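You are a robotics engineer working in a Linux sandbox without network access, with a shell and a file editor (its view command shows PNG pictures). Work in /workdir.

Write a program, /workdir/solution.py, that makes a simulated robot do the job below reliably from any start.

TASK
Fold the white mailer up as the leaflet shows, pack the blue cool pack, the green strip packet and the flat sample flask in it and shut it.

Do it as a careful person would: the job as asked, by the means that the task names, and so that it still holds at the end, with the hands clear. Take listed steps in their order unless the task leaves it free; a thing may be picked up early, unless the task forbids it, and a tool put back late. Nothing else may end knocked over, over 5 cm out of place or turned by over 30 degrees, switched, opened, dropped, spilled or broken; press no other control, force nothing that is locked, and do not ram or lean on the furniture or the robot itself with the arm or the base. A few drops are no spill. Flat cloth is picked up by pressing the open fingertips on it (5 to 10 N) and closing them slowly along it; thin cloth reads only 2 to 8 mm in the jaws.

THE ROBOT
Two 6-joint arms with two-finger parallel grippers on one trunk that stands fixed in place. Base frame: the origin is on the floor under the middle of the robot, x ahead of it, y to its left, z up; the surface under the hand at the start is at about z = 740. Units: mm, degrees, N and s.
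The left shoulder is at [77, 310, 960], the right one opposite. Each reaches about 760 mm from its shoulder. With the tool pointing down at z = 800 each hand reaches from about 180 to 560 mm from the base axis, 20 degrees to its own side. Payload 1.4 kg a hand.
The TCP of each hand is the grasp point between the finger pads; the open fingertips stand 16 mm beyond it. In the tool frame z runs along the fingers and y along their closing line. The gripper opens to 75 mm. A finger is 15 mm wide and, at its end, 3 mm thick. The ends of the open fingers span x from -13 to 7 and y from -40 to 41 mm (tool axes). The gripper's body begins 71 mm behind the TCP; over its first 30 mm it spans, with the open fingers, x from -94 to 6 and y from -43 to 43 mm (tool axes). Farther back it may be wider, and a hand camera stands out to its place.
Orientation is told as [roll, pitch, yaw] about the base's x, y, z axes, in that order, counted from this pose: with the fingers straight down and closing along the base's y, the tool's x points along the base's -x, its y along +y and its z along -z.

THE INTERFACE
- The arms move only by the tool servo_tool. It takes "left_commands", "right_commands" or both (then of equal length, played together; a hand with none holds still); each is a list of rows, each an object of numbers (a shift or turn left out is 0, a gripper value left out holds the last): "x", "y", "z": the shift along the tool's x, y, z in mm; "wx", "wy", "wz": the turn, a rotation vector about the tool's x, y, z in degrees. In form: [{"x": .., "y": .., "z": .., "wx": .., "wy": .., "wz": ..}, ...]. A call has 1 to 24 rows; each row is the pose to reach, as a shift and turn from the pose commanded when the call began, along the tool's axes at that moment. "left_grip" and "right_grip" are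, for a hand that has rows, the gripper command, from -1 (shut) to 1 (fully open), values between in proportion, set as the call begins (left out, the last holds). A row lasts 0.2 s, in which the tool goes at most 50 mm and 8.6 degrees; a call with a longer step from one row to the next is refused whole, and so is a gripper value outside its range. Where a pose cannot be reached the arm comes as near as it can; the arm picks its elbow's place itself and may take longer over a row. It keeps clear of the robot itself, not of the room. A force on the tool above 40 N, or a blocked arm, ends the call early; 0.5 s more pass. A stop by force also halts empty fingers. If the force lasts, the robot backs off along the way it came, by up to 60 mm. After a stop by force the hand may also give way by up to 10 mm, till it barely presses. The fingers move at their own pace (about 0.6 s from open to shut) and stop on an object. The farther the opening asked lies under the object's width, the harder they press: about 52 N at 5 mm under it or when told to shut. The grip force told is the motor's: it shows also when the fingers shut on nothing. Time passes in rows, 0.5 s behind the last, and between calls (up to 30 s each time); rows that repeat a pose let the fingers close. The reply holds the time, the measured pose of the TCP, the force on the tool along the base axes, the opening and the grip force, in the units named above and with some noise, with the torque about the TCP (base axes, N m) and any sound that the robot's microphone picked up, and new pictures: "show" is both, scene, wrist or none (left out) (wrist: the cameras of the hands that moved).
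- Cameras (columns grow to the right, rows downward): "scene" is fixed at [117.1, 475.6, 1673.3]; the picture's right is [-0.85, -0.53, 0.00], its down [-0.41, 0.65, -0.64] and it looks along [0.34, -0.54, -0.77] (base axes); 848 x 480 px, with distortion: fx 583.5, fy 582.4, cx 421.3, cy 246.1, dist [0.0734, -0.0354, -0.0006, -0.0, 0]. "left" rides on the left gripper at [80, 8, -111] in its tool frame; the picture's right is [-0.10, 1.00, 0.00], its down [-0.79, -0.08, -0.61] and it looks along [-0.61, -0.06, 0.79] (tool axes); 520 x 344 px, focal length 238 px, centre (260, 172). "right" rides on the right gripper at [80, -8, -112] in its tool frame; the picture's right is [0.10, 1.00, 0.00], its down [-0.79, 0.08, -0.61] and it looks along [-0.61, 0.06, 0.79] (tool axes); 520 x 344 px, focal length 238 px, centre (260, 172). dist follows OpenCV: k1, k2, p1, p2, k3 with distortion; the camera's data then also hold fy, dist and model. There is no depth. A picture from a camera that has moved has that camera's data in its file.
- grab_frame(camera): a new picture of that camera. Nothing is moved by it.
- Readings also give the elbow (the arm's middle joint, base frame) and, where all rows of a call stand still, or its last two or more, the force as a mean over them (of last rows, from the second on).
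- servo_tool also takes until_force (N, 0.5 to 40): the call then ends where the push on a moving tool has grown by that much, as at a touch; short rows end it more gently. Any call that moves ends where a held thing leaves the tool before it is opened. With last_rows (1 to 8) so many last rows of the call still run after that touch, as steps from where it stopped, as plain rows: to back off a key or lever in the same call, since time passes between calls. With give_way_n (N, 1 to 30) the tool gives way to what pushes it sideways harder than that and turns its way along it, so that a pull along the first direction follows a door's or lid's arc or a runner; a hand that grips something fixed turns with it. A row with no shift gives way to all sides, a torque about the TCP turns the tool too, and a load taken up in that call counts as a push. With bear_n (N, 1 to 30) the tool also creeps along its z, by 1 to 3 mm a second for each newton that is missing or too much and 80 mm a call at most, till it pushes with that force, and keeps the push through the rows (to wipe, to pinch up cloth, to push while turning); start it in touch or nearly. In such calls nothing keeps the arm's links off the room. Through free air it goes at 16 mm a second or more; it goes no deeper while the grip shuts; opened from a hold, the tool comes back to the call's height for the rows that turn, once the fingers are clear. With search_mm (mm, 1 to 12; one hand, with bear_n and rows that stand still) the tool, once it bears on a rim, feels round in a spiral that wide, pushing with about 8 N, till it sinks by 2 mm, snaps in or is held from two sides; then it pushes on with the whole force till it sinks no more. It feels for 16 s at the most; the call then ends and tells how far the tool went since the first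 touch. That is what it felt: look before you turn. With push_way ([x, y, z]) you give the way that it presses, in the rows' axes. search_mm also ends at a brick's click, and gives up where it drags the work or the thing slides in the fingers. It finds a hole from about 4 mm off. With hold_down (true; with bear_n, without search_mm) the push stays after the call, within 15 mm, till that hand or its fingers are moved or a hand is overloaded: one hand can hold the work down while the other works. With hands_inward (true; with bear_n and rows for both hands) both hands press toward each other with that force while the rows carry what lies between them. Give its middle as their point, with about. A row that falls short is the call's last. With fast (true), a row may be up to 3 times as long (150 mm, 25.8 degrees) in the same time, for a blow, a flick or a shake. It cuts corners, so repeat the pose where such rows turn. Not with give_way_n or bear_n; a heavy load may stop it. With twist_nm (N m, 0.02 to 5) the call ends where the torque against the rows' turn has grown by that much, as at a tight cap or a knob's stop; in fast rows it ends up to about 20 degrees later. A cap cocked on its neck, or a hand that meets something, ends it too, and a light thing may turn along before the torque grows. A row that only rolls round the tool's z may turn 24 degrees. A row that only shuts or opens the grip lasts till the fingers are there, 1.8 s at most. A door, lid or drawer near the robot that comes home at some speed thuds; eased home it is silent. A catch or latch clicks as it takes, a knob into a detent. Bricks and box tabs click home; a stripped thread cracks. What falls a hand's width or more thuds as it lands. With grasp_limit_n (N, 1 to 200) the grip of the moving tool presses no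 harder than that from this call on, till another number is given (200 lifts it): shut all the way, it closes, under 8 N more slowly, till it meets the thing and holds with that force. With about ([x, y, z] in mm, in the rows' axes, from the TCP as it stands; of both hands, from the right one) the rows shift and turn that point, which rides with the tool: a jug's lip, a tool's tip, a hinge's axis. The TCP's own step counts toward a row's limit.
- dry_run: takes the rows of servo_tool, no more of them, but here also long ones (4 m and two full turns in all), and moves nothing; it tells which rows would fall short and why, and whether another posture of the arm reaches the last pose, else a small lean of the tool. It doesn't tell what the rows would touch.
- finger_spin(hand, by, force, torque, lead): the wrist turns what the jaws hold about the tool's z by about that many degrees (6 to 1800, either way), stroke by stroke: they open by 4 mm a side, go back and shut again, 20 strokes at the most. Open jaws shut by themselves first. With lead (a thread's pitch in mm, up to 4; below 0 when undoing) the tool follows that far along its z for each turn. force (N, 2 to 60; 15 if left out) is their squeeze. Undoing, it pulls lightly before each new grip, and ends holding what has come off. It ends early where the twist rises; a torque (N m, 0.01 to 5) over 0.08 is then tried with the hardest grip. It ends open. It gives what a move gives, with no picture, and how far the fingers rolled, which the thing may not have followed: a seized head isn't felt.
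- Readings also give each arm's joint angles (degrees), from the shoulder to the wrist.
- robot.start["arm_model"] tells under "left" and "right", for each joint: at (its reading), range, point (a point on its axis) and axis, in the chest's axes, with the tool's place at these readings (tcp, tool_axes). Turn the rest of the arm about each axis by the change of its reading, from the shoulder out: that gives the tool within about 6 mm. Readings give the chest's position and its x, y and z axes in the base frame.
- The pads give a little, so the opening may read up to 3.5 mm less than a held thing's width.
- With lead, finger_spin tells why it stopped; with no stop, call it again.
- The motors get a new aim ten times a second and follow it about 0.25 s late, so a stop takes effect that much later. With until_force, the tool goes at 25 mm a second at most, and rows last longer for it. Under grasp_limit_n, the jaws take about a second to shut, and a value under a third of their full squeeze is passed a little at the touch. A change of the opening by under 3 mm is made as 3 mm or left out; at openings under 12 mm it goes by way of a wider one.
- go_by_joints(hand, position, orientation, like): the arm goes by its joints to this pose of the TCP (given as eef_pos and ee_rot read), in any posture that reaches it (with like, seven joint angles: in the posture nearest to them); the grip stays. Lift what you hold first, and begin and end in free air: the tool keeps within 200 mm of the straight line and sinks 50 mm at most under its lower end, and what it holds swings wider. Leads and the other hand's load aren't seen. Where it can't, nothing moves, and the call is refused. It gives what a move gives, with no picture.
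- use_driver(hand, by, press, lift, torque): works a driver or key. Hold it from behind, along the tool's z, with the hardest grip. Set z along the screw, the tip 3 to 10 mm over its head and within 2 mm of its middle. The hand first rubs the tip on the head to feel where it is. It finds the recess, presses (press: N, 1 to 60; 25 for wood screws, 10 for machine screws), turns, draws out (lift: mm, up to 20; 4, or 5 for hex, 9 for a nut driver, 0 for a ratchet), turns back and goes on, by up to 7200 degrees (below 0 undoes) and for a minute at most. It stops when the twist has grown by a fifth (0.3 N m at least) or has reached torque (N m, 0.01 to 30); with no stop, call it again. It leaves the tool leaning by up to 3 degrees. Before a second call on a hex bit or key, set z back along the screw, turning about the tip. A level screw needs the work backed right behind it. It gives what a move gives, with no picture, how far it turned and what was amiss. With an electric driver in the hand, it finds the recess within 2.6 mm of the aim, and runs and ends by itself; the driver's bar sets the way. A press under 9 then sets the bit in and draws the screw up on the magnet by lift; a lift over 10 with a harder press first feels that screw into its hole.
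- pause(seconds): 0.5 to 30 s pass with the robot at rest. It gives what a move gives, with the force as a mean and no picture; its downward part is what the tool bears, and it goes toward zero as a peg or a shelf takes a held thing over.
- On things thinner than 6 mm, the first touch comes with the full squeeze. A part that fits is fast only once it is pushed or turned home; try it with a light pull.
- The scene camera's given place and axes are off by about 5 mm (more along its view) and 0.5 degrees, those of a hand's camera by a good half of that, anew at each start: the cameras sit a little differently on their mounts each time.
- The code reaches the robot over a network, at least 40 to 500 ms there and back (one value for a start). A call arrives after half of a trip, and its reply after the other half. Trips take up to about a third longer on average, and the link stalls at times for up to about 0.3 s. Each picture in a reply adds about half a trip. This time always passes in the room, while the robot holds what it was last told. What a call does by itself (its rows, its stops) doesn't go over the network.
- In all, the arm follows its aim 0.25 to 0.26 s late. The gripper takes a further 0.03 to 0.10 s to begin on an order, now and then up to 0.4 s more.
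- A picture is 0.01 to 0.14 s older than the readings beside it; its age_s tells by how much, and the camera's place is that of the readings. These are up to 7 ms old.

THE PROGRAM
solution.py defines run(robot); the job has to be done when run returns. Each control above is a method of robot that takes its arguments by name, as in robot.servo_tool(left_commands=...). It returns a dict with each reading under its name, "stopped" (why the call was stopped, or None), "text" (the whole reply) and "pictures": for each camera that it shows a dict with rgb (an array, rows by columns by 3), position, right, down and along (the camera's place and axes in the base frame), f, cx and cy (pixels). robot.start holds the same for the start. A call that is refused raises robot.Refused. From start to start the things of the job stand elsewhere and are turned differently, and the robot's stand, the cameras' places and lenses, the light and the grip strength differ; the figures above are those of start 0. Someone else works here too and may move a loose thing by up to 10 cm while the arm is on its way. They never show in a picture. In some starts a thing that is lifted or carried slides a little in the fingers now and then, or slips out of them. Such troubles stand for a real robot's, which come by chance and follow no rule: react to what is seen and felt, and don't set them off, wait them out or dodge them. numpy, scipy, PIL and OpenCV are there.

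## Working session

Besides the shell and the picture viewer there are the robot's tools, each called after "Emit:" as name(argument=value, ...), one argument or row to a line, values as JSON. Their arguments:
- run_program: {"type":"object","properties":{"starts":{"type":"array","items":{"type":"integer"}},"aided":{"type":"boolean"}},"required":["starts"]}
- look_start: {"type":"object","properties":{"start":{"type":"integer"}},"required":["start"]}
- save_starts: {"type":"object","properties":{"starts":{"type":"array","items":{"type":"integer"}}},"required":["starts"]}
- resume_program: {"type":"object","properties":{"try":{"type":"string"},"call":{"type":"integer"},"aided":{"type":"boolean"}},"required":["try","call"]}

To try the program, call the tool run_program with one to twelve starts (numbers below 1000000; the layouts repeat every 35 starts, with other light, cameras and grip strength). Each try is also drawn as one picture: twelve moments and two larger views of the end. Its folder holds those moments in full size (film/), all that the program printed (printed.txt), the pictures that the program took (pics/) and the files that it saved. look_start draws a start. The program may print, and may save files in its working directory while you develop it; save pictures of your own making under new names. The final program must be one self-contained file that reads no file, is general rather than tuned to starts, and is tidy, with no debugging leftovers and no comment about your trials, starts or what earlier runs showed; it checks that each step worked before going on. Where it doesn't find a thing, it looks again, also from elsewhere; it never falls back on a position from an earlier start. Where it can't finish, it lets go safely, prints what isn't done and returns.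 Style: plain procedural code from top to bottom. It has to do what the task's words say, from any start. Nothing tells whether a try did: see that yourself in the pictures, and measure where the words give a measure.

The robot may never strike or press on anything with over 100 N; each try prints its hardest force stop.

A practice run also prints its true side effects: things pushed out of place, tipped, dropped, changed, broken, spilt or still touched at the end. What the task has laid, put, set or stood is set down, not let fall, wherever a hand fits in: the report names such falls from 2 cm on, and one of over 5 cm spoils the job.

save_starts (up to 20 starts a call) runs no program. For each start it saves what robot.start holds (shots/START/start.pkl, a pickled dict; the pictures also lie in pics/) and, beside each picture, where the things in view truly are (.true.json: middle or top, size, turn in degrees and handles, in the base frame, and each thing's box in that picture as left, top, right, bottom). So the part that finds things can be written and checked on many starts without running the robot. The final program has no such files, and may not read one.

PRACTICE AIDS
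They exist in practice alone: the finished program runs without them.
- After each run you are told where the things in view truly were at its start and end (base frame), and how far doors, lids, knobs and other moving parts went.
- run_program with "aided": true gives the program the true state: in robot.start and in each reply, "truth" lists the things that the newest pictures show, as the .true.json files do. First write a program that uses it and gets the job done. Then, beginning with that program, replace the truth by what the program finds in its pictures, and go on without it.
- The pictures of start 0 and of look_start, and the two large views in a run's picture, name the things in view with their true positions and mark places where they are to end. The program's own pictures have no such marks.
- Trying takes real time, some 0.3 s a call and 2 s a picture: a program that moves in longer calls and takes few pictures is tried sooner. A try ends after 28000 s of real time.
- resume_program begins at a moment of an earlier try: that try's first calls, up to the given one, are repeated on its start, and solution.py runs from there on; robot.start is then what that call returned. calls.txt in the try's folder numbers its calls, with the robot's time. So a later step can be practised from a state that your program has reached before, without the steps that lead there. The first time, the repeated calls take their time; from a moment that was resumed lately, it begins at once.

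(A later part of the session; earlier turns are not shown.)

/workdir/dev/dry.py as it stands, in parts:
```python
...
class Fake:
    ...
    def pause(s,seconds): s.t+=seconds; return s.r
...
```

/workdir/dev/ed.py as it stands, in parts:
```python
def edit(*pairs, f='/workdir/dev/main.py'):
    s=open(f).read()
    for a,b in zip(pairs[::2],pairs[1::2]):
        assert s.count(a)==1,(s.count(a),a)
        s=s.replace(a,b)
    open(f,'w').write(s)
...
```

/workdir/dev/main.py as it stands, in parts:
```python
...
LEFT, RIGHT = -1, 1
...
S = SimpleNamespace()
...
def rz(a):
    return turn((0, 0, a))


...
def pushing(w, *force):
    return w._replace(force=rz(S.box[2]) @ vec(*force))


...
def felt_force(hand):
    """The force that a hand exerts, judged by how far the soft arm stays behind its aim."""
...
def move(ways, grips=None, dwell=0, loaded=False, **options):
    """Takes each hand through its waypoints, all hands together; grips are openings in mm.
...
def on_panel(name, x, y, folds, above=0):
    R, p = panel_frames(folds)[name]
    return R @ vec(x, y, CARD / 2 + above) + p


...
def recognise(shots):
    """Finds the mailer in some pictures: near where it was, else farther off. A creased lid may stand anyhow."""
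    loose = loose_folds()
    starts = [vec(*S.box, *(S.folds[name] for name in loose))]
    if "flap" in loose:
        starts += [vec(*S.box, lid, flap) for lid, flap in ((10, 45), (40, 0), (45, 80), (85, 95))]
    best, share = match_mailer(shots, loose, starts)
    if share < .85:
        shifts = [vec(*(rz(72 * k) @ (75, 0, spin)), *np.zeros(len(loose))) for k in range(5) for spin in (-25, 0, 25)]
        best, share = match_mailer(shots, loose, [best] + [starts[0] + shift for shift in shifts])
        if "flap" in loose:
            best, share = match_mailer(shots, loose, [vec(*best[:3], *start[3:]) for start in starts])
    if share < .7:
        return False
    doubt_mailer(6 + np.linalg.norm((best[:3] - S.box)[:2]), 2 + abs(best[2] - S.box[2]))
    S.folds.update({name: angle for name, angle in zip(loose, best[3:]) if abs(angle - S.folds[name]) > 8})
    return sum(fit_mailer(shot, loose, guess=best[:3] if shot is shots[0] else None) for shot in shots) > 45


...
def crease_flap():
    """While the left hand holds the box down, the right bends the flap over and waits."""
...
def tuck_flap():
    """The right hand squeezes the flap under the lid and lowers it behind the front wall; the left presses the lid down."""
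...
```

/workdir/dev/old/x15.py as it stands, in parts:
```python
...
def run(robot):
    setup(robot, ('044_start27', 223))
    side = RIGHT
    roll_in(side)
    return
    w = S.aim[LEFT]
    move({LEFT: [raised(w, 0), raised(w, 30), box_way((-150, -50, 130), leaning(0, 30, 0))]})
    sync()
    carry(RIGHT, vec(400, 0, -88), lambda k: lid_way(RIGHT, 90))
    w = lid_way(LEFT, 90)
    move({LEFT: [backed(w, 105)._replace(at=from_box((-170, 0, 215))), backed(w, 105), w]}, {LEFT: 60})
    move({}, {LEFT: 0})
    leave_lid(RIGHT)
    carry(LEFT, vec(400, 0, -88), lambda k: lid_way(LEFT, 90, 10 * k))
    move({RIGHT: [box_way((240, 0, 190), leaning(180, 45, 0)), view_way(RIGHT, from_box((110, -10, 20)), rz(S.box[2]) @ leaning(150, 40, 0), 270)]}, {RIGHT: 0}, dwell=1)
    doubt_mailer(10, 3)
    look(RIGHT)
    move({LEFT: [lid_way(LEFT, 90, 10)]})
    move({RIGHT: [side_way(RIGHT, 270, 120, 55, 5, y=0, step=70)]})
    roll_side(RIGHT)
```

```bash
cd /workdir/dev; sed -n 960,1544p main.py
```

```text
def find_items():
    for name in SIZE:
        find_item(name, RIGHT if name == "flask" else LEFT)


def clear_away(name):
    """Lays a thing aside, where the mailer will not meet it and a hand can easily fetch it."""
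    hand, lean = pick_up(name)
    pose = parking_pose(name, hand, lean)
    w = grasp_way(pose, lean)
    set_down(hand, name, [raised(S.aim[hand], 30), raised(w, 30, 40), raised(w, 1, 20)])
    S.items[name] = pose
    move({hand: [backed(w, 60), home(hand)]})


def floor_of(name):
    """The height at which a thing is to lie in the box, on top of those before it."""
    return CARD + sum(SIZE[other][2] for other in list(SIZE)[:list(SIZE).index(name)])


def shows_in_box(name):
    """Whether the last look at the mailer saw a thing's colour inside it."""
    top = floor_of(name) + SIZE[name][2]
    return any(from_above(shot, colour_of(name, shot), S.box, 20, 3, top).sum() > 8 for shot in S.shots)


def set_for_packing():
    steady(LEFT, lid_grip, 385, -65, 0)
    let_go(LEFT)


def pack(name):
    """Lays a thing in the box, with the hand tilted away from the lid."""
    move({-hand_for(name): [home(-hand_for(name))]})
    locate(hand_for(name))
    if shows_in_box(name):
        return
    hand, lean = pick_up(name)
    floor, tilt = floor_of(name), 8 if hand == LEFT else 17
    R = rx(tilt) @ leaning(90 + 90 * hand, lean)
    w = box_way((0, 5, floor + 5 + SIZE[name][1] / 2 * sin(tilt)), R, step=20)
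    above = backed(w, (82 - floor) / cos(lean))
    beside = [box_way((hand * 205, -45, 40), R), box_way((hand * 165, -45, 88), R)]
    set_down(hand, name, [raised(S.aim[hand], 32), *beside, above, w])
    move({hand: departure(hand, above, box_way((hand * 110, -50, 130), R))}, dwell=1)
    locate(hand)
    if not shows_in_box(name):
        raise Failed(f"the {name} is not in the box")


# ---------------------------------------------------------------- moving and holding the mailer

def within_room(x, y, yaw):
    """The nearest pose at which the mailer rests on the table and keeps clear of what stands behind it."""
    points = np.concatenate([RIMS[name][:, :2] @ R[:, :2].T + p for name, (R, p) in panel_frames(S.folds).items()])
    points = points @ rz(yaw).T
    farthest = (np.interp(y + points[:, 1], MAP_Y, S.back) - points[:, 0]).min() - 12
    return vec(min(max(x, S.edge + 75 + 15 * abs(cos(yaw))), farthest), y, yaw)


def poses_between(start, goal, n):
    return [start + t * vec(*(goal - start)[:2], wrap(goal[2] - start[2])) for t in np.linspace(0, 1, n + 1)]


def easy(hand, at):
    """An attitude in which the hand reaches a place with its fingers as upright as may be."""
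    far = np.linalg.norm((at - shoulder(hand))[:2])
    heading = heading_from_shoulder(hand, at)
    return leaning(heading, np.interp(far, (400, 720), (0, 52)), np.interp(far, (330, 450), (50, 0)) * hand - heading / 2)


def press_paths(poses):
    """For each hand the path of the best place on the blank to drag it through these poses by.
    The fingertips slip, so the place has to be on the card also where the blank gets only part of the way."""
    flat = silhouette([(panel.outline + 300) / 4 for panel in PANELS.values()], (150, 150))
    inner = cv2.erode(cv2.dilate(flat, np.ones((3, 3))), np.ones((9, 9)))
    spots = np.argwhere(inner)[:, ::-1] * 4.0 - 300
    paths = np.array([spots @ rz(pose[2])[:2, :2].T + pose[:2] for pose in poses])
    short = poses[0] + .6 * vec(*(poses[-1] - poses[0])[:2], wrap(poses[-1][2] - poses[0][2]))
    slipped = (paths[-1] - short[:2]) @ rz(short[2])[:2, :2]
    stays = sample(inner, (slipped[None] + 300) / 4)[0] > 0
    chosen = {}
    for hand in NAME:
        far = np.linalg.norm(paths - shoulder(hand)[:2], axis=2).max(0)
        aside = (-hand * (paths[..., 1] - np.array(poses)[:, 1:2])).min(0)
        fit = stays & (paths[..., 0].min(0) > max(S.edge + 20, 255)) & (far < 610)
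        if not fit.any():
            return None
        merit = np.minimum(aside, 140 + aside / 10) - np.maximum(far - 480, 0) / 4
        chosen[hand] = paths[:, np.argmax(np.where(fit, merit, -1e6))]
    return chosen if (chosen[LEFT] - chosen[RIGHT])[:, 1].min() > 175 else None


def plan_stroke(goal):
    """The poses and fingertip paths of the next stroke. Large turns are made well inside the table's edge."""
    spin = wrap(goal[2] - S.box[2]) * 1.3
    for most in (52, 42, 32, 20, 0):
        x = goal[0] + abs(spin) / 6 if abs(spin) <= most else max(goal[0], S.edge + 145)
        end = vec(x, goal[1], S.box[2] + np.clip(spin, -most, most))
        count = int(max(abs(end[2] - S.box[2]) / 5, np.linalg.norm((end - S.box)[:2]) / 18)) + 2
        poses = [S.box] + [within_room(*pose) for pose in poses_between(S.box, end, count)[1:]]
        paths = press_paths(poses)
        if paths:
            return poses, paths
    raise Failed("the mailer lies out of reach")


def slide_blank():
    """Drags and turns the blank to where its walls can be raised, in strokes of two pressed fingertips."""
    x = within_room(415, 0, -32)[0]
    goal = within_room(x, 0, np.interp(x, (365, 415), (-22, -40)))
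    for _ in range(12):
        locate(LEFT, RIGHT)
        if abs(wrap(goal[2] - S.box[2])) < 4 and np.linalg.norm((goal - S.box)[:2]) < 13:
            return
        poses, paths = plan_stroke(goal)
        landings, strokes = {}, {}
        for hand, path in paths.items():
            path = np.c_[path, np.full(len(path), TABLE + CARD)]
            landings[hand] = landing(way(path[0], easy(hand, path[0]), (0, 0, -10)))
            strokes[hand] = [way(b, easy(hand, b), (b - a) * 5.6 / (np.linalg.norm(b - a) + .1) - (0, 0, 10), step=70)
                             for a, b in zip(path, path[1:])]
        move(landings, {hand: 0 for hand in NAME})
        S.box = poses[len(poses) * 3 // 4]
        move(strokes)
        move({hand: [raised(S.aim[hand], 0), raised(S.aim[hand], 50)] for hand in NAME})
    raise Failed("the mailer could not be slid into place")


def pinch(hand, least=1, most=4.5, dwell=0):
    """Shuts the jaws and checks by their opening what thickness of card they hold."""
    move({}, {hand: 0}, dwell=dwell)
    if not least < width(hand) < most:
        raise Failed("the jaws missed the card")


def front_grip(hand, x=55):
    return box_way((hand * x, -58, 35), rx(4) @ leaning(90 + 90 * hand, 35), step=25)


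def lid_grip(hand, angle=90, lid=0):
    at = on_panel("lid", hand * 50, 200, {"back": angle, "lid": lid})
    return box_way(at, rx(angle + lid - 90) @ leaning(90 + 90 * hand, 45), step=35)


def lid_prop(hand, angle, lid, forward, press):
    """The hand that pinches the lid sets the back wall's angle and the lid's. The two would buckle under a push
    straight down, so it bears forward too."""
    w = shifted(lid_grip(hand, angle, lid), to_box(S.aim[hand].at)[0] - hand * 50, 0, 0)
    return pushing(w, 0, -forward, -press)


def flap_grip(hand, angle=0, lid=0):
    at = on_panel("flap", hand * 45, 250, {"back": 90, "lid": lid, "flap": angle})
    return box_way(at, rx(lid + angle) @ leaning(90 + 90 * hand, 30), step=35)


def let_go(hand):
    """Opens a hand that holds the mailer and takes it to its lookout."""
    if hand in S.holds:
        clear = {lid_grip: 105, flap_grip: 60}.get(S.holds.pop(hand), 70)
        move({hand: [raised(S.aim[hand], 0)]}, {hand: 55}, dwell=1)
        move({hand: departure(hand, backed(S.aim[hand], clear))}, dwell=1)


def carry(hand, grip, x, yaw, *angle):
    """Takes the held mailer over the table to a pose."""
    goal, ways = within_room(x, 0, yaw), []
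    for S.box in poses_between(S.box, goal, 1 + int(abs(wrap(goal[2] - S.box[2])) / 10)):
        ways.append(grip(hand, *angle))
    move({hand: ways[1:]})


def steady(hand, grip, x, yaw, press):
    """Has a hand pinch the mailer, set it at a pose and press it down; the other hand then looks where it is."""
    let_go(-hand)
    if S.holds.get(hand) is not grip:
        let_go(hand)
        locate(hand)
        w = grip(hand, *{lid_grip: [np.clip(S.folds["back"] + S.folds["lid"] / 2, 75, 95)], front_grip: [],
                         flap_grip: [np.clip(S.folds["flap"], 0, 25), np.clip(S.folds["lid"], 0, 48)]}[grip])
        move({hand: approach(hand, backed(w, 105 if grip is lid_grip else 70), w)}, {hand: 72 if grip is flap_grip else 60})
        S.holds[hand] = grip
        pinch(hand)
    carry(hand, grip, x, yaw)
    S.folds.update({"front": 87} if grip is front_grip else {"back": 88, "lid": 2})
    if press:
        move({hand: [pushing(S.aim[hand], 0, 0, -press)]})
        locate(-hand)


def hold_lid(hand, x, yaw, angle, lid, forward):
    steady(hand, lid_grip, x, yaw, 3)
    move({hand: [lid_prop(hand, angle, lid, forward, 10)]})
    S.folds.update(back=angle, lid=lid)


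def sweep(hand, name, way_at, angles, most):
    """Pushes a panel round its hinge in steps, each with the force that the last one took."""
    hinge = rz(S.box[2]) @ panel_frames(S.folds)[name][0] @ vec(*PANELS[name].axis, 0)
    for before, angle in zip(angles, angles[1:]):
        force = turn(hinge * (angle - before)) @ felt_force(hand)
        move({hand: [way_at(angle)._replace(force=force * min(1, most / (np.linalg.norm(force) + .01)))]})


# ---------------------------------------------------------------- the front and back walls
# Card springs back by nearly half, so each crease is bent well past its angle.

def prise_front():
    """One fingertip stands behind the hinge, the other grips the wall's edge, and the hand tips over."""
    R, foot = leaning(90, 3, -90), (-30, -48, CARD)
    move({LEFT: landing(box_way(foot, R, (0, 0, -18), pad_of(R, 270, 75)))}, {LEFT: 75})
    move({}, {LEFT: 0}, grasp_limit_n=12)
    heel = pad_of(R, 270, width(LEFT))
    for angles in ((5, 10), (15,), (20,), (25,), (31,)):
        move({LEFT: [box_way(foot, rx(-angle) @ R, (0, 0, -18), heel, 12) for angle in angles]})
    move({LEFT: [raised(S.aim[LEFT], 0), raised(S.aim[LEFT], 60)]}, {LEFT: 75}, grasp_limit_n=200)
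    S.folds["front"] += 7


def front_roll(angle, lift=0, press=0):
    at = on_panel("front", 25, -84, {"front": angle}) + (0, 0, lift)
    return box_way(at, leaning(90, 90 - angle, -90), (0, 0, -press), step=30)


def raise_front():
    """Prises the wall's edge off the table, slips a finger under it, pinches the wall and stands it up."""
    for _ in range(4):
        locate(LEFT, RIGHT)
        if S.folds["front"] > 13:
            break
        move({RIGHT: [home(RIGHT)]})
        for _ in range(1 if S.folds["front"] > 4 else 2):
            prise_front()
    else:
        raise Failed("the front wall's edge does not come up")
    hold = box_way((20, 62, CARD), leaning(-40, 48, 90), (0, 0, -12))
    R, z = leaning(90, 55, -90), max(7, 63 * sin(S.folds["front"]) - 12)
    pad = pad_of(R, 90, 36)
    move({LEFT: landing(hold), RIGHT: landing(box_way((25, -132, z), R, point=pad))}, {LEFT: 0, RIGHT: 36})
    move({RIGHT: [box_way((25, -104, z), R, (0, 1, 0), pad, 12), box_way((25, -98, 22), R, (0, 1.5, 1.5), pad, 12)]})
    move({RIGHT: [box_way((25, -83, 10), R, (0, 2, 0), pad, 12)]})
    S.folds["front"] = 25
    move({RIGHT: [front_roll(35, press=5)]}, {RIGHT: 0})
    pinch(RIGHT)
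    move({RIGHT: [front_roll(angle, press=5) for angle in (48, 61, 74, 88, 102)]})
    S.folds["front"] = 52
    move({RIGHT: [front_roll(75), front_roll(55)]})
    move({LEFT: [raised(hold, 0), raised(hold, 80), lookout(LEFT)], RIGHT: []}, {RIGHT: 40})
    move({RIGHT: [backed(S.aim[RIGHT], 55), home(RIGHT)]})


def front_overbend(angle, press=0):
    return box_way(on_panel("front", 5, -84, {"front": angle}), rx(90 - angle) @ leaning(0, 20), (0, 0, -press), step=40)


def crease_front():
    """Bends the front wall far over and waits, till it stays upright."""
    move({RIGHT: [home(RIGHT)]})
    locate(LEFT)
    w = front_overbend(np.clip(S.folds["front"], 62, 90))
    move({LEFT: approach(LEFT, backed(w, 55), w)}, {LEFT: 50})
    pinch(LEFT)
    move({LEFT: [front_overbend(angle, np.interp(angle, (130, 155), (5, 11))) for angle in (75, 90, 105, 120, 134, 147)]})
    S.robot.pause(seconds=14)
    move({LEFT: [front_overbend(angle, 2) for angle in (134, 121, 108, 95)]})
    move({LEFT: [front_overbend(82)]}, {LEFT: 45}, dwell=1)
    move({LEFT: departure(LEFT, backed(S.aim[LEFT], 55))}, dwell=1)
    S.folds.update({("front ear", side): -9 for side in NAME}, front=85)
    locate(LEFT)
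    if S.folds["front"] < 72:
        raise Failed("the front wall does not stay up")


def fork_way(angle):
    """The open jaws astride the lid's side, as it rises about the back wall's hinge."""
    heading, lean, x, y, above = (np.interp(angle, (0, 25, 50, 75), values) for values in (
        (-15, -25, -40, -45), (55, 68, 85, 90), (-60, -60, -55, -50), (244, 240, 220, 200), (20, -12, -4, -2)))
    force = rx(angle) @ vec(0, 0, np.interp(angle, (0, 20), (0, 1.5)))
    return box_way(on_panel("back", x, y, {"back": angle}, above), rx(angle) @ leaning(heading, lean, 90), force,
                   (0, 37.5, 16), 35)


def raise_back():
    """Tips the blank by its front wall, which lifts the lid; forks the lid and swings it up."""
    locate(LEFT, RIGHT)
    under = shifted(fork_way(0), 0, 0, -6)
    beside = shifted(under, -72, 20, 10)
    move({LEFT: [raised(beside, 70, 70)], RIGHT: [raised(front_roll(87), 70, 70), front_roll(87)]}, {LEFT: 75, RIGHT: 45})
    pinch(RIGHT)
    move({RIGHT: [front_roll(63, 5), front_roll(40, 12)], LEFT: [beside]})
    move({LEFT: [under]})
    move({RIGHT: [front_roll(83)]})
    move({RIGHT: [S.aim[RIGHT], raised(S.aim[RIGHT], 60)]}, {RIGHT: 40})
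    hold, R = box_way((-5, -7, CARD), leaning(90, 18, -90), (0, 0, -13)), leaning(90, 14, -90)
    move({RIGHT: [box_way((-5, -20, 85), R, step=70), box_way((-5, -10, 40), R), *landing(hold)[1:]]}, {RIGHT: 0})
    move({LEFT: [fork_way(angle) for angle in (15, 25, 38, 50)]})
    move({LEFT: [fork_way(62), fork_way(75), lid_grip(LEFT)]})
    pinch(LEFT)
    S.holds[LEFT], S.folds["back"] = lid_grip, 90
    move({LEFT: [pushing(lid_grip(LEFT, 93), 0, 0, -5)]})
    move({RIGHT: [raised(hold, 0), box_way((5, -15, 60), leaning(90, 18, -90)),
                  box_way((70, -90, 150), leaning(90, 25, -90)), lookout(RIGHT)]})


def crease_back():
    hold_lid(LEFT, 435, -55, 92, 0, 2)
    for angles in ((102, 113), (124, 135), (143, 149)):
        move({LEFT: [lid_prop(LEFT, angle, -4, np.interp(angle, (102, 135), (3, 0)), 9.7) for angle in angles]})
    S.robot.pause(seconds=14)
    move({LEFT: [pushing(lid_grip(LEFT, angle), 0, 0, -2) for angle in (135, 120, 105, 90)]})
    pinch(LEFT)


# ---------------------------------------------------------------- the ears and the side walls

def back_ear_way(side, angle):
    at = on_panel(("back ear", side), side * 128, 70, {**S.folds, ("back ear", side): angle}, -5)
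    R = leaning(90 + side * np.interp(angle, (0, 60), (75, 60)), 60, -side * 90)
    return box_way((at[0], at[1], 16), R, step=25)


def fold_back_ear(side):
    """One hand holds the wall by the lid; a finger of the other pushes the ear flat against it."""
    hold_lid(-side, 395, -90 + 10 * side, 81, 2, 1.5)
    w = back_ear_way(side, -50)
    move({side: approach(side, backed(w, 70), w)}, {side: 0})
    sweep(side, ("back ear", side), lambda angle: back_ear_way(side, angle),
          (-50, -10, 25, 60, 95, 125, 150, 170, 180, 180), 6)
    S.robot.pause(seconds=2)
    ways = [back_ear_way(side, angle) for angle in (130, 95, 70)]
    move({side: departure(side, *ways, raised(backed(ways[-1], 70), 20))})
    S.folds["back ear", side] = 90


def front_ear_way(side, angle):
    x, R = side * np.interp(angle, (30, 90), (138, 127)), leaning(90 + 90 * side, 35)
    at = on_panel(("front ear", side), x, -80, {**S.folds, ("front ear", side): angle}, -5)
    return box_way(at, R, point=pad_of(R, -90, 60), step=25)


def fold_front_ear(side):
    """One hand holds the wall; the other pushes the ear round and squeezes it against the wall."""
    steady(-side, front_grip, 400, -90, 8)
    w = front_ear_way(side, -45)
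    move({side: approach(side, raised(w, 70), w)}, {side: 60})
    sweep(side, ("front ear", side), lambda angle: front_ear_way(side, angle), (-45, -10, 25, 60, 95, 125), 5)
    move({side: [front_grip(side, 66)]}, {side: 0}, dwell=2)
    squeezed = width(side)
    move({side: [front_grip(side, 70)]}, {side: 40})
    move({side: departure(side, raised(S.aim[side], 70))})
    if squeezed < 3.5:
        raise Failed("the ear was not between the jaws")
    S.folds["front ear", side] = 90


def side_way(side, out, y, z, lean, cone, opening=0, force=(0, 0), step=25):
    """The tip of the finger on the outside of a side strip; its place and force count outward and up."""
    R = ry(side * lean) @ leaning(90, cone)
    return box_way((side * out, y, z), R, (side * force[0], 0, force[1]), pad_of(R, 90 + 90 * side, -opening), step)


def press_side(side, force):
    w = box_way((side * 94, -8, 66), rx(8) @ leaning(90 + 90 * side, 5), (0, 0, -force))
    move({side: [box_way((side * 96, -60, 105), leaning(90 + 90 * side, 5)), *landing(w, 30)]}, {side: 30}, dwell=2)
    move({side: [raised(w, 0), raised(w, 30), box_way((side * 130, -50, 130), leaning(90 + 90 * side, 20))]})


def strip_way(side, angle):
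    out, z = 98 + 100 * cos(angle) + 4 * sin(angle), 100 * sin(angle)
    return side_way(side, out, 15 - angle / 5, z, 55 - angle / 12, 5 + angle / 5)


def raise_strip(side):
    """One hand lifts the mailer by its lid; the other slips a finger under the side strip and stands it up."""
    hold_lid(-side, 400, -88, 90, -5, 2.5)
    held = S.aim[-side]
    lifted = raised(held, 36, 15)._replace(R=turn(rz(S.box[2]) @ vec(0, -side * 6, 0)) @ held.R)
    beside = [side_way(side, 255, 15, 60, 55, 5), side_way(side, 250, 15, 6, 55, 5)]
    move({-side: [raised(held, 0), lifted], side: approach(side, *beside)}, {side: 0})
    move({side: [side_way(side, 203, 15, 6, 55, 5, step=15)]})
    move({-side: [raised(held, 0, 15), pushing(held, 0, -.5, -5), held]})
    sweep(side, ("outer", side), lambda angle: strip_way(side, angle), (3, 20, 45), 6)
    for lid in (-12, -20, -20):
        sweep(side, ("outer", side), lambda angle: strip_way(side, angle), (45, 70, 93), 4)
        if side * to_box(point_now(side))[0] < 108:
            return
        move({side: [strip_way(side, 50)], -side: [lid_prop(-side, 88, lid, 2.5, 8)]})
    raise Failed("the side strip catches on the wing")


def over_way(side, angle):
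    """The open jaws astride the upright strip, the outer one bending its upper part inward."""
    return side_way(side, 93 - 42 * sin(angle), -4, 66 + 42 * cos(angle),
                    np.interp(angle, (45, 115), (45, 22)), np.interp(angle, (5, 90), (25, 33)), 66)


def roll_side(side):
    """Raises a side strip, bends it over the ears, squeezes it against itself and pushes its two tabs home."""
    raise_strip(side)
    S.heard = ""
    move({side: [side_way(side, 95, -4, 103, 45, 25, 66)._replace(force=felt_force(side))]}, {side: 66}, dwell=1)
    sweep(side, ("outer", side), lambda angle: over_way(side, angle), (5, 25, 45), 7)
    if not S.folds["inner", -side]:
        move({-side: [lid_prop(-side, 96, -2, 3, 8)]})
    sweep(side, ("outer", side), lambda angle: over_way(side, angle), (45, 65, 90, 112), 7)
    for out, z, lean, opening in ((62, 38, 10, 45), (74, 26, 0, 32)):
        move({side: [side_way(side, out, 0, z, lean, 35, opening, (1, -3))]}, {side: opening})
    move({side: [side_way(side, 80, 0, 16, -7, 35, 28)]}, {side: 26})
    move({side: [side_way(side, 89, 0, 16, -7, 35, 15)]}, {side: 13}, dwell=3)
    move({side: [side_way(side, 89, 0, 16, -7, 35, 15, (0, -5))]}, {side: 0}, grasp_limit_n=7, dwell=1)
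    move({side: [side_way(side, 90, 0, 6, -7, 35, 17, (0, -12), 10)]}, dwell=1)
    move({side: [side_way(side, 82, 0, 16, 0, 35, 28)], -side: [lid_prop(-side, 90, -2, 1.5, 8)]}, {side: 30},
         grasp_limit_n=200)
    move({side: [side_way(side, 82, y, z, 0, 35, 28, step=45) for y, z in ((0, 95), (-65, 105))]})
    press_side(side, 18)
    move({side: [lookout(side)]})
    if S.heard.count("click") < 2:
        raise Failed("the side wall's tabs did not click home")
    S.folds.update({(name, side): 90 for name in ("outer", "top", "inner")}, front=90, back=90)


# ---------------------------------------------------------------- the lid

def wing_way(side, angle):
    x, R = side * np.interp(angle, (30, 90), (131, 122)), leaning(90 + 90 * side, 42)
    at = on_panel(("wing", side), x, 178, {"back": 90, ("wing", side): angle}, -5)
    return box_way(at, R, point=pad_of(R, 90, 60), step=25)


def fold_wing(side):
    """One hand holds the lid; the other pushes the wing round and squeezes it against the lid."""
    if side == RIGHT:
        hold_lid(LEFT, 380, -90, 90, 0, 1)
    else:
        steady(RIGHT, flap_grip, 380, -90, 10)
    w = wing_way(side, -30)
    move({side: approach(side, shifted(w, side * 55, -30, 50), shifted(w, side * 50, 0, 10), w)}, {side: 60})
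    sweep(side, ("wing", side), lambda angle: wing_way(side, angle), (-30, -5, 25, 60, 95, 125), 5)
    squeeze = box_way((side * 56, 54, 128), leaning(90 + 90 * side, 42), step=25)
    move({side: [squeeze]}, {side: 0}, dwell=8)
    squeezed = width(side)
    move({}, {side: 60})
    move({side: departure(side, backed(squeeze, 95))})
    if squeezed < 3.5:
        raise Failed("the wing was not between the jaws")
    S.folds["wing", side] = 93


def wall_hold():
    """A finger of the left hand laid across the top of the left wall."""
    return box_way((-91, -26, 65.6), leaning(-90 - S.box[2], 62), (0, 0, -14), (7, 0, 16))


def crease_flap():
    """While the left hand holds the box down, the right bends the flap over and waits."""
    steady(RIGHT, flap_grip, 420, -120, 8)
    hold = wall_hold()
    move({LEFT: landing(hold, 40), RIGHT: [flap_grip(RIGHT)]}, {LEFT: 0})
    for angles in ((15, 30, 45), (60, 75), (88, 98)):
        move({RIGHT: [pushing(flap_grip(RIGHT, angle, -angle / 8), 0, 1, -6) for angle in angles]})
    S.robot.pause(seconds=4)
    move({RIGHT: [pushing(flap_grip(RIGHT, angle), 0, 0, -2) for angle in (80, 65, 50)]})
    pinch(RIGHT)
    move({LEFT: departure(LEFT, raised(hold, 0), raised(hold, 50))}, {LEFT: 0})
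    carry(RIGHT, flap_grip, 400, -90, 48)
    S.folds["flap"] = 45
    let_go(RIGHT)


def tuck_way(lid, flap, tilt, opening, press=0):
    """The front finger of the open jaws on the back of the flap."""
    R = rx(tilt) @ leaning(180, 32)
    at = on_panel("flap", 18, 261, {"back": 90, "lid": lid, "flap": flap}, -4)
    return box_way(at, R, (0, 0, -press), pad_of(R, 90, opening), 20)


def shutting_way(lid, press):
    """The left fingertips on top of the lid, near its front edge."""
    at = on_panel("lid", -52, 203, {"back": 90, "lid": lid}, -1.3)
    return box_way(at, leaning(0, 43), (0, 0, -press), (7, 0, 16), 20)


def bear(hand, w, least, most):
    """Goes to a waypoint with the push that the hand has now, kept mostly downward."""
    force = rz(-S.box[2]) @ felt_force(hand)
    down = np.clip(-force[2], least, most)
    move({hand: [pushing(w, 0, np.clip(force[1], -down / 2, down / 2), -down)]})


def tuck_flap():
    """The right hand squeezes the flap under the lid and lowers it behind the front wall; the left presses the lid down."""
    locate(LEFT, RIGHT)
    if S.folds["flap"] < 25:
        raise Failed("the flap does not stay bent")
    lid, flap = min(S.folds["lid"], 48), np.clip(S.folds["flap"], 40, 65)
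    start = tuck_way(lid, flap - 18, lid - 8, 58)
    waiting = raised(shifted(shutting_way(70, 0), -80, 0, 0), 60, 70)
    move({RIGHT: [box_way((130, 20, 245), leaning(180, 42), step=70), raised(start, 20, 45), start], LEFT: [waiting]},
         {LEFT: 0, RIGHT: 58})
    for more, angle, lag, opening, press in ((2, 58, 10, 58, 0), (5, 74, 13, 58, .5), (9, 87, 17, 58, 1.5),
                                             (14, 94, 25, 48, 2.5), (20, 107, 28, 42, 4), (26, 120, 25, 38, 4.5)):
        move({RIGHT: [tuck_way(lid + more, angle, lid + more - lag, opening, press)]}, {RIGHT: opening})
    move({RIGHT: [tuck_way(angle, 120, angle - 27, 38, 5.5 if angle < 40 else 4.7) for angle in (34, 42, 49, 56, 63, 70)]})
    move({LEFT: [raised(shutting_way(70, 0), 15, 70), shutting_way(78, 0), shutting_way(79, 5)]})
    move({RIGHT: [backed(S.aim[RIGHT], 5, 10), backed(S.aim[RIGHT], 45, 20)], LEFT: [shutting_way(80, 6)]}, {RIGHT: 46})
    move({RIGHT: departure(RIGHT, raised(shifted(S.aim[RIGHT], 40, 0, 0), 40)), LEFT: [shutting_way(90, 12)]})
    S.robot.pause(seconds=25)
    S.folds.update(lid=86, flap=95)
    move({LEFT: departure(LEFT, raised(S.aim[LEFT], 3, 20), raised(S.aim[LEFT], 60))}, dwell=1)


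def stands_open():
    locate(LEFT, RIGHT)
    return S.folds["lid"] < 65 or any(map(shows_in_box, SIZE))


def close_lid():
    if S.folds["flap"] and not stands_open():
        return
    crease_flap()
    tuck_flap()
    if stands_open():
        raise Failed("the flap did not go in")


def press_lid():
    w = box_way((5, -38, 65.6), leaning(170, 15), (0, 0, -10))
    move({LEFT: [home(LEFT)]})
    move({RIGHT: [raised(w, 60, 70), raised(w, 20, 20), raised(w, 0, 12), w]}, {RIGHT: 0}, dwell=5)
    move({RIGHT: departure(RIGHT, raised(w, 0), raised(w, 60))}, dwell=3)
    S.folds.update(lid=88, flap=92)
    if stands_open() or S.folds["lid"] < 80:
        raise Failed("the lid does not stay shut")


# ---------------------------------------------------------------- the job

STEPS = (("find the mailer", survey), ("find the things to pack", find_items),
         *((f"lay the {name} aside", clear_away, name) for name in SIZE),
         ("slide the blank into place", slide_blank),
         ("raise the front wall", raise_front), ("crease the front wall", crease_front),
         ("raise the back wall", raise_back), ("crease the back wall", crease_back),
         ("fold the right back ear", fold_back_ear, RIGHT), ("fold the left front ear", fold_front_ear, LEFT),
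         ("fold the right front ear", fold_front_ear, RIGHT), ("fold the left back ear", fold_back_ear, LEFT),
         ("roll the left side wall", roll_side, LEFT), ("roll the right side wall", roll_side, RIGHT),
         ("turn the box for packing", set_for_packing), *((f"pack the {name}", pack, name) for name in SIZE),
         ("fold the right wing", fold_wing, RIGHT), ("fold the left wing", fold_wing, LEFT),
         ("tuck the flap in", close_lid), ("press the lid shut", press_lid))


def withdraw():
    """Opens both hands and takes them out of whatever they are in. A stop leaves in doubt what the arms were
    last told, so that is taken afresh from where they come to rest."""
    S.holds.clear()
    for hand in NAME:
        w = S.aim[hand]
        low = point_now(hand)[2] < TABLE + 215
        for ways, grips in (([raised(w, 0)] * 2, {hand: max(width(hand) + 10, 35)}),
                            ([backed(w, 90 * low)], {}), (departure(hand, backed(w, 90 * low))[1:], {})):
            try:
                move({hand: ways}, grips, dwell=1, grasp_limit_n=200)
            except Failed as trouble:
                print(f"While withdrawing the {NAME[hand]} hand: {trouble}")
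        S.command[hand] = chain(hand, read_joints(hand) + FRICTION * S.drift[hand])[:2]


def attempt(what, step, *arguments):
    for _ in range(3):
        try:
            step(*arguments)
            return True
        except (Failed, S.robot.Refused) as trouble:
            print(f"Could not {what}: {trouble}")
            withdraw()
    return False


def run(robot):
    begin(robot)
    for k, step in enumerate(STEPS):
        if not attempt(*step):
            print("Not done:", "; ".join(what for what, *_ in STEPS[k:]))
            return
    print("The mailer is folded, packed and shut.")
```

```bash
cd /workdir/dev; cp main.py main_064.py; cat harness.py; cat ed.py; cat build.py; cat sm.py
```

```text
# ================================================================ dev harness
import os, pickle, glob, time, re, traceback
np.set_printoptions(precision=1, suppress=True, linewidth=200)
ORDER = ['front wall', 'back wall', 'lid', 'tuck flap'] + [s + ' ' + n for s in ('left', 'right') for n in ('front ear', 'back ear', 'outer wall', 'wall top', 'inner wall', 'lid wing')]
SHORT = ['F', 'B', 'Lid', 'Tk'] + [s + n for s in 'lr' for n in ('fe', 'be', 'O', 'T', 'I', 'W')]
KEYS = ['front', 'back', 'lid', 'flap'] + [(n, s) for s in (-1, 1) for n in ('front ear', 'back ear', 'outer', 'top', 'inner', 'wing')]
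D = SimpleNamespace(n=0, T={}, t=0, f=None, t0=time.time(), verbose=True, strict=True, fits=[], score=0, seen={})
START = int((re.findall(r'start(\d+)', os.getcwd()) or [0])[-1])


def log(*a):
    print(f'[{D.n} {D.t:.0f}s]', *a, file=D.f, flush=True)


def tbox():
    m = D.T['white mailer']
    return vec(*m['centre'][:2], m['yaw'])


def tfolds():
    return {k: D.T['white mailer ' + n]['now'] for k, n in zip(KEYS, ORDER) if 'white mailer ' + n in D.T}


def tline():
    if 'white mailer' not in D.T:
        return ''
    m = D.T['white mailer']
    return f"box {m['centre'][0]:.0f} {m['centre'][1]:.0f} {m['yaw']:.0f}" + (f" tilt{m['tilt']}" if m['tilt'] else '') + ' ' + ' '.join(
        f"{k}={D.T['white mailer ' + n]['now']:.0f}" for k, n in zip(SHORT, ORDER) if 'white mailer ' + n in D.T and abs(D.T['white mailer ' + n]['now']) > 1.5)


def tip_line(h):
    M = rz(-S.box[2])
    return f"{'LR'[h > 0]} aim{to_box(S.aim[h].at + S.aim[h].R @ (TIP - S.aim[h].point)).round().astype(int)} tip{to_box(point_now(h)).round().astype(int)} f{(M @ felt_force(h)).round().astype(int)} w{width(h):.0f}" + (f" g{S.reply[NAME[h] + '_grip_force']:.0f}" if width(h) > 8 and S.reply[NAME[h] + '_grip_force'] > 2 else '')


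def items_moved():
    out = []
    for n in TNAME.values():
        if n in D.T:
            now = vec(*D.T[n]['centre'], D.T[n]['yaw'], D.T[n]['tilt'])
            if np.abs(now - D.seen.setdefault(n, now)).max() > 2:
                out.append(f"{n.split()[-1]}@{now.astype(int)}")
                D.seen[n] = now
    return out


class Proxy:
    def __init__(s, robot):
        s.robot, s.start, s.Refused = robot, robot.start, robot.Refused
        s.note(robot.start)

    def note(s, r):
        for t in r.get('truth') or []:
            D.T[t['name']] = t
        D.t = r.get('t', D.t)

    def __getattr__(s, name):
        def call(**kw):
            r = getattr(s.robot, name)(**kw)
            D.n += 1
            s.note(r)
            if name == 'servo_tool':
                S.reply = r
                snd = [l[:200] for l in r['text'].split('\n') if re.search('sound|heard|click|thud|short', l)]
                if D.verbose or r['stopped'] or snd:
                    log(*[tip_line(h) for h in NAME if NAME[h] + '_commands' in kw], '|', tline(), *snd, *items_moved(), *(['STOP ' + r['stopped'][:80]] if r['stopped'] else []))
            return r
        return call


def keep():
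    os.makedirs('st', exist_ok=True)
    d = {k: v for k, v in S.__dict__.items() if k not in ('robot', 'shots')}
    d['reply'] = {k: v for k, v in S.reply.items() if k != 'pictures'}
    d['aim'] = {h: tuple(w) for h, w in S.aim.items()}
    d['holds'] = {h: g.__name__ for h, g in S.holds.items()}
    pickle.dump((d, D.T), open(f'st/{D.n}.pkl', 'wb'))


def setup(robot, res=None):
    D.f = open('log.txt', 'w')
    if res:
        d, D.T = pickle.load(open(glob.glob(f'/workdir/runs/{res[0]}')[0] + f'/st/{res[1]}.pkl', 'rb'))
        S.__dict__.update(d)
        S.aim = {h: Way(*w) for h, w in S.aim.items()}
        S.holds = {h: globals()[g] for h, g in S.holds.items()}
        D.n = res[1]
        S.robot = Proxy(robot)
    else:
        begin(Proxy(robot))


def scene(tag=''):
    if not DRY: S.robot.grab_frame(camera='scene')


_fit = fit_mailer


def fit_mailer(shot, loose=None, *a, **kw):
    before = S.box.copy()
    p0 = shot_chain(shot)[0]
    st = pickle.dumps(dict(n=D.n, shot=tuple(shot._replace(rgb=shot.rgb.astype(np.uint8), contrast=None, table=None)), loose=loose, kw=kw, tone=S.tone, box=S.box, folds=S.folds, offset=S.offset, play=S.play, mount=S.mount, doubt=S.doubt,
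        tbox=tbox() if 'white mailer' in D.T else None, tfolds=tfolds()))
    os.makedirs('fits', exist_ok=True); open(f'fits/{D.n:03d}_{len(D.fits):03d}.pkl', 'wb').write(st); D.fits.append(0)
    n = _fit(shot, loose, *a, **kw)
    e = S.box - tbox() if 'white mailer' in D.T else S.box
    log('FIT', 'LR'[shot.hand > 0], f'{D.score:.2f}', n, 'dbox', (S.box - before).round().astype(int), 'err', vec(e[0], e[1], wrap(e[2])).round().astype(int), 'dtcp', (shot_chain(shot)[0] - p0).round().astype(int),
        *[f'{k}={S.folds[k]:.0f}/{tfolds().get(k)}' for k in loose or {}])
    return n


_match = match_mailer


def match_mailer(shots, loose, starts):
    r = _match(shots, loose, starts)
    D.score = r[1]
    if len(starts) > 5 or r[1] < .7: log('MATCH', len(starts), r[0], f'{r[1]:.2f}')
    return r


_search = search


def search(*a):
    r = _search(*a)
    D.score = r[0]
    return r


_spot = spot
TNAME = {'cool pack': 'blue cool pack', 'strip packet': 'green strip packet', 'flask': 'flat sample flask'}


def spot(name, *a):
    D.score = 0
    ok = _spot(name, *a)
    t = D.T.get(TNAME[name])
    log('SPOT', name, ok, f'{D.score:.2f}', S.items.get(name), 'true', t and (t['centre'], wrap(2 * (t['yaw'] + 90 * (t['size'][1] > t['size'][0]))) / 2))
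    return ok


_withdraw = withdraw


def withdraw():
    log('FAILED', traceback.format_exc().strip().split('\n')[-1][:200], tline())
    scene()
    _withdraw()


DRY = False
RESUME, FIRST, LAST, SCENES = None, 0, 99, True


def run(robot):
    setup(robot, RESUME)
    for k, step in enumerate(STEPS):
        if FIRST <= k <= LAST:
            ok = attempt(*step)
            if SCENES and k > 4: scene()
            keep()
            log('STEP', k, step[0], 'ok' if ok else 'GAVE UP', f'real {time.time() - D.t0:.0f}s', tline(), *([f'edge {S.edge:.0f} back', S.back[90:211:15]] if k == 0 and ok else []))
            if not ok:
                return
def edit(*pairs, f='/workdir/dev/main.py'):
    s=open(f).read()
    for a,b in zip(pairs[::2],pairs[1::2]):
        assert s.count(a)==1,(s.count(a),a)
        s=s.replace(a,b)
    open(f,'w').write(s)
def func(name,text,f='/workdir/dev/main.py'):
    """replaces a top-level function"""
    import re
    s=open(f).read(); i=s.index('\ndef '+name+'(')+1; m=re.search(r'\n\n\n',s[i:]); j=i+m.start() if m else len(s)
    open(f,'w').write(s[:i]+text.strip('\n')+s[j:])
import sys
src=open('/workdir/dev/main.py').read()
if len(sys.argv)>1:
    src+=open('/workdir/dev/harness.py').read()+'\n\n'+(open(sys.argv[1]).read() if sys.argv[1].endswith('.py') else sys.argv[1])+'\n'
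compile(src,'s','exec'); open('/workdir/solution.py','w').write(src)
# summary of a run: failures and last step per start
import sys,glob,re
for d in sorted(glob.glob(f'/workdir/runs/{sys.argv[1]}_*')):
    L=open(d+'/log.txt').read().split('\n'); print('==',d.split('/')[-1])
    steps=[l for l in L if ' STEP ' in l]; k=-1
    for l in L:
        m=re.search(r'STEP (\d+)',l)
        if m: k=int(m.group(1))
        if 'FAILED' in l or 'MATCH' in l: print(f'  s{k+1}',re.sub(r'<run_path>.Failed: | \(the readings.*?(?= box|$)| box.*','',l)[:120])
    if steps: print('  last',re.sub(r' [lr](fe|be|O)=\d+','',steps[-1])[:170])
```

```bash
cd /workdir/dev; python - <<'E'
from ed import *
edit('on_panel("lid", -52, 203,','on_panel("lid", -52, 198,',
'''def bear(hand, w, least, most):
    """Goes to a waypoint with the push that the hand has now, kept mostly downward."""
    force = rz(-S.box[2]) @ felt_force(hand)
    down = np.clip(-force[2], least, most)
    move({hand: [pushing(w, 0, np.clip(force[1], -down / 2, down / 2), -down)]})


''','',
'''    crease_flap()
    tuck_flap()
''','''    if S.folds["flap"] < 32:
        crease_flap()
    tuck_flap()
''',
'''{RIGHT: 0}, dwell=5)
''','''{RIGHT: 0}, dwell=1)
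    S.robot.pause(seconds=8)
''',
'''    S.folds.update({name: angle for name, angle in zip(loose, best[3:]) if abs(angle - S.folds[name]) > 8})
''','''    S.folds.update({name: min(angle, 84) if name == "lid" else angle
                    for name, angle in zip(loose, best[3:]) if abs(angle - S.folds[name]) > 8})
''')
E
python build.py "LAST=99"; for a in "27 230 720" "3 140 605" "19 365 860"; do python dry.py $a | tail -4; done
```

```text
27 sim time 582 calls 387 
crease_front:1222 (8) {'left': (2, 6, array([ 67,  59,  56,  68, 124,  37]))} 
3 sim time 592 calls 393 
crease_back:1269 (2) {'left': (3, 2, array([ 65,  36, 140, -40, 130, -37]))} 
tuck_flap:1452 (6) {'right': (3, 5, array([ 26,  53,  30,  79,  58, -60]))} 
tuck_flap:1456 (2) {'right': (1, 1, array([ 27,  59,  26,  84,  59, -59]))} 
19 sim time 616 calls 407 
```

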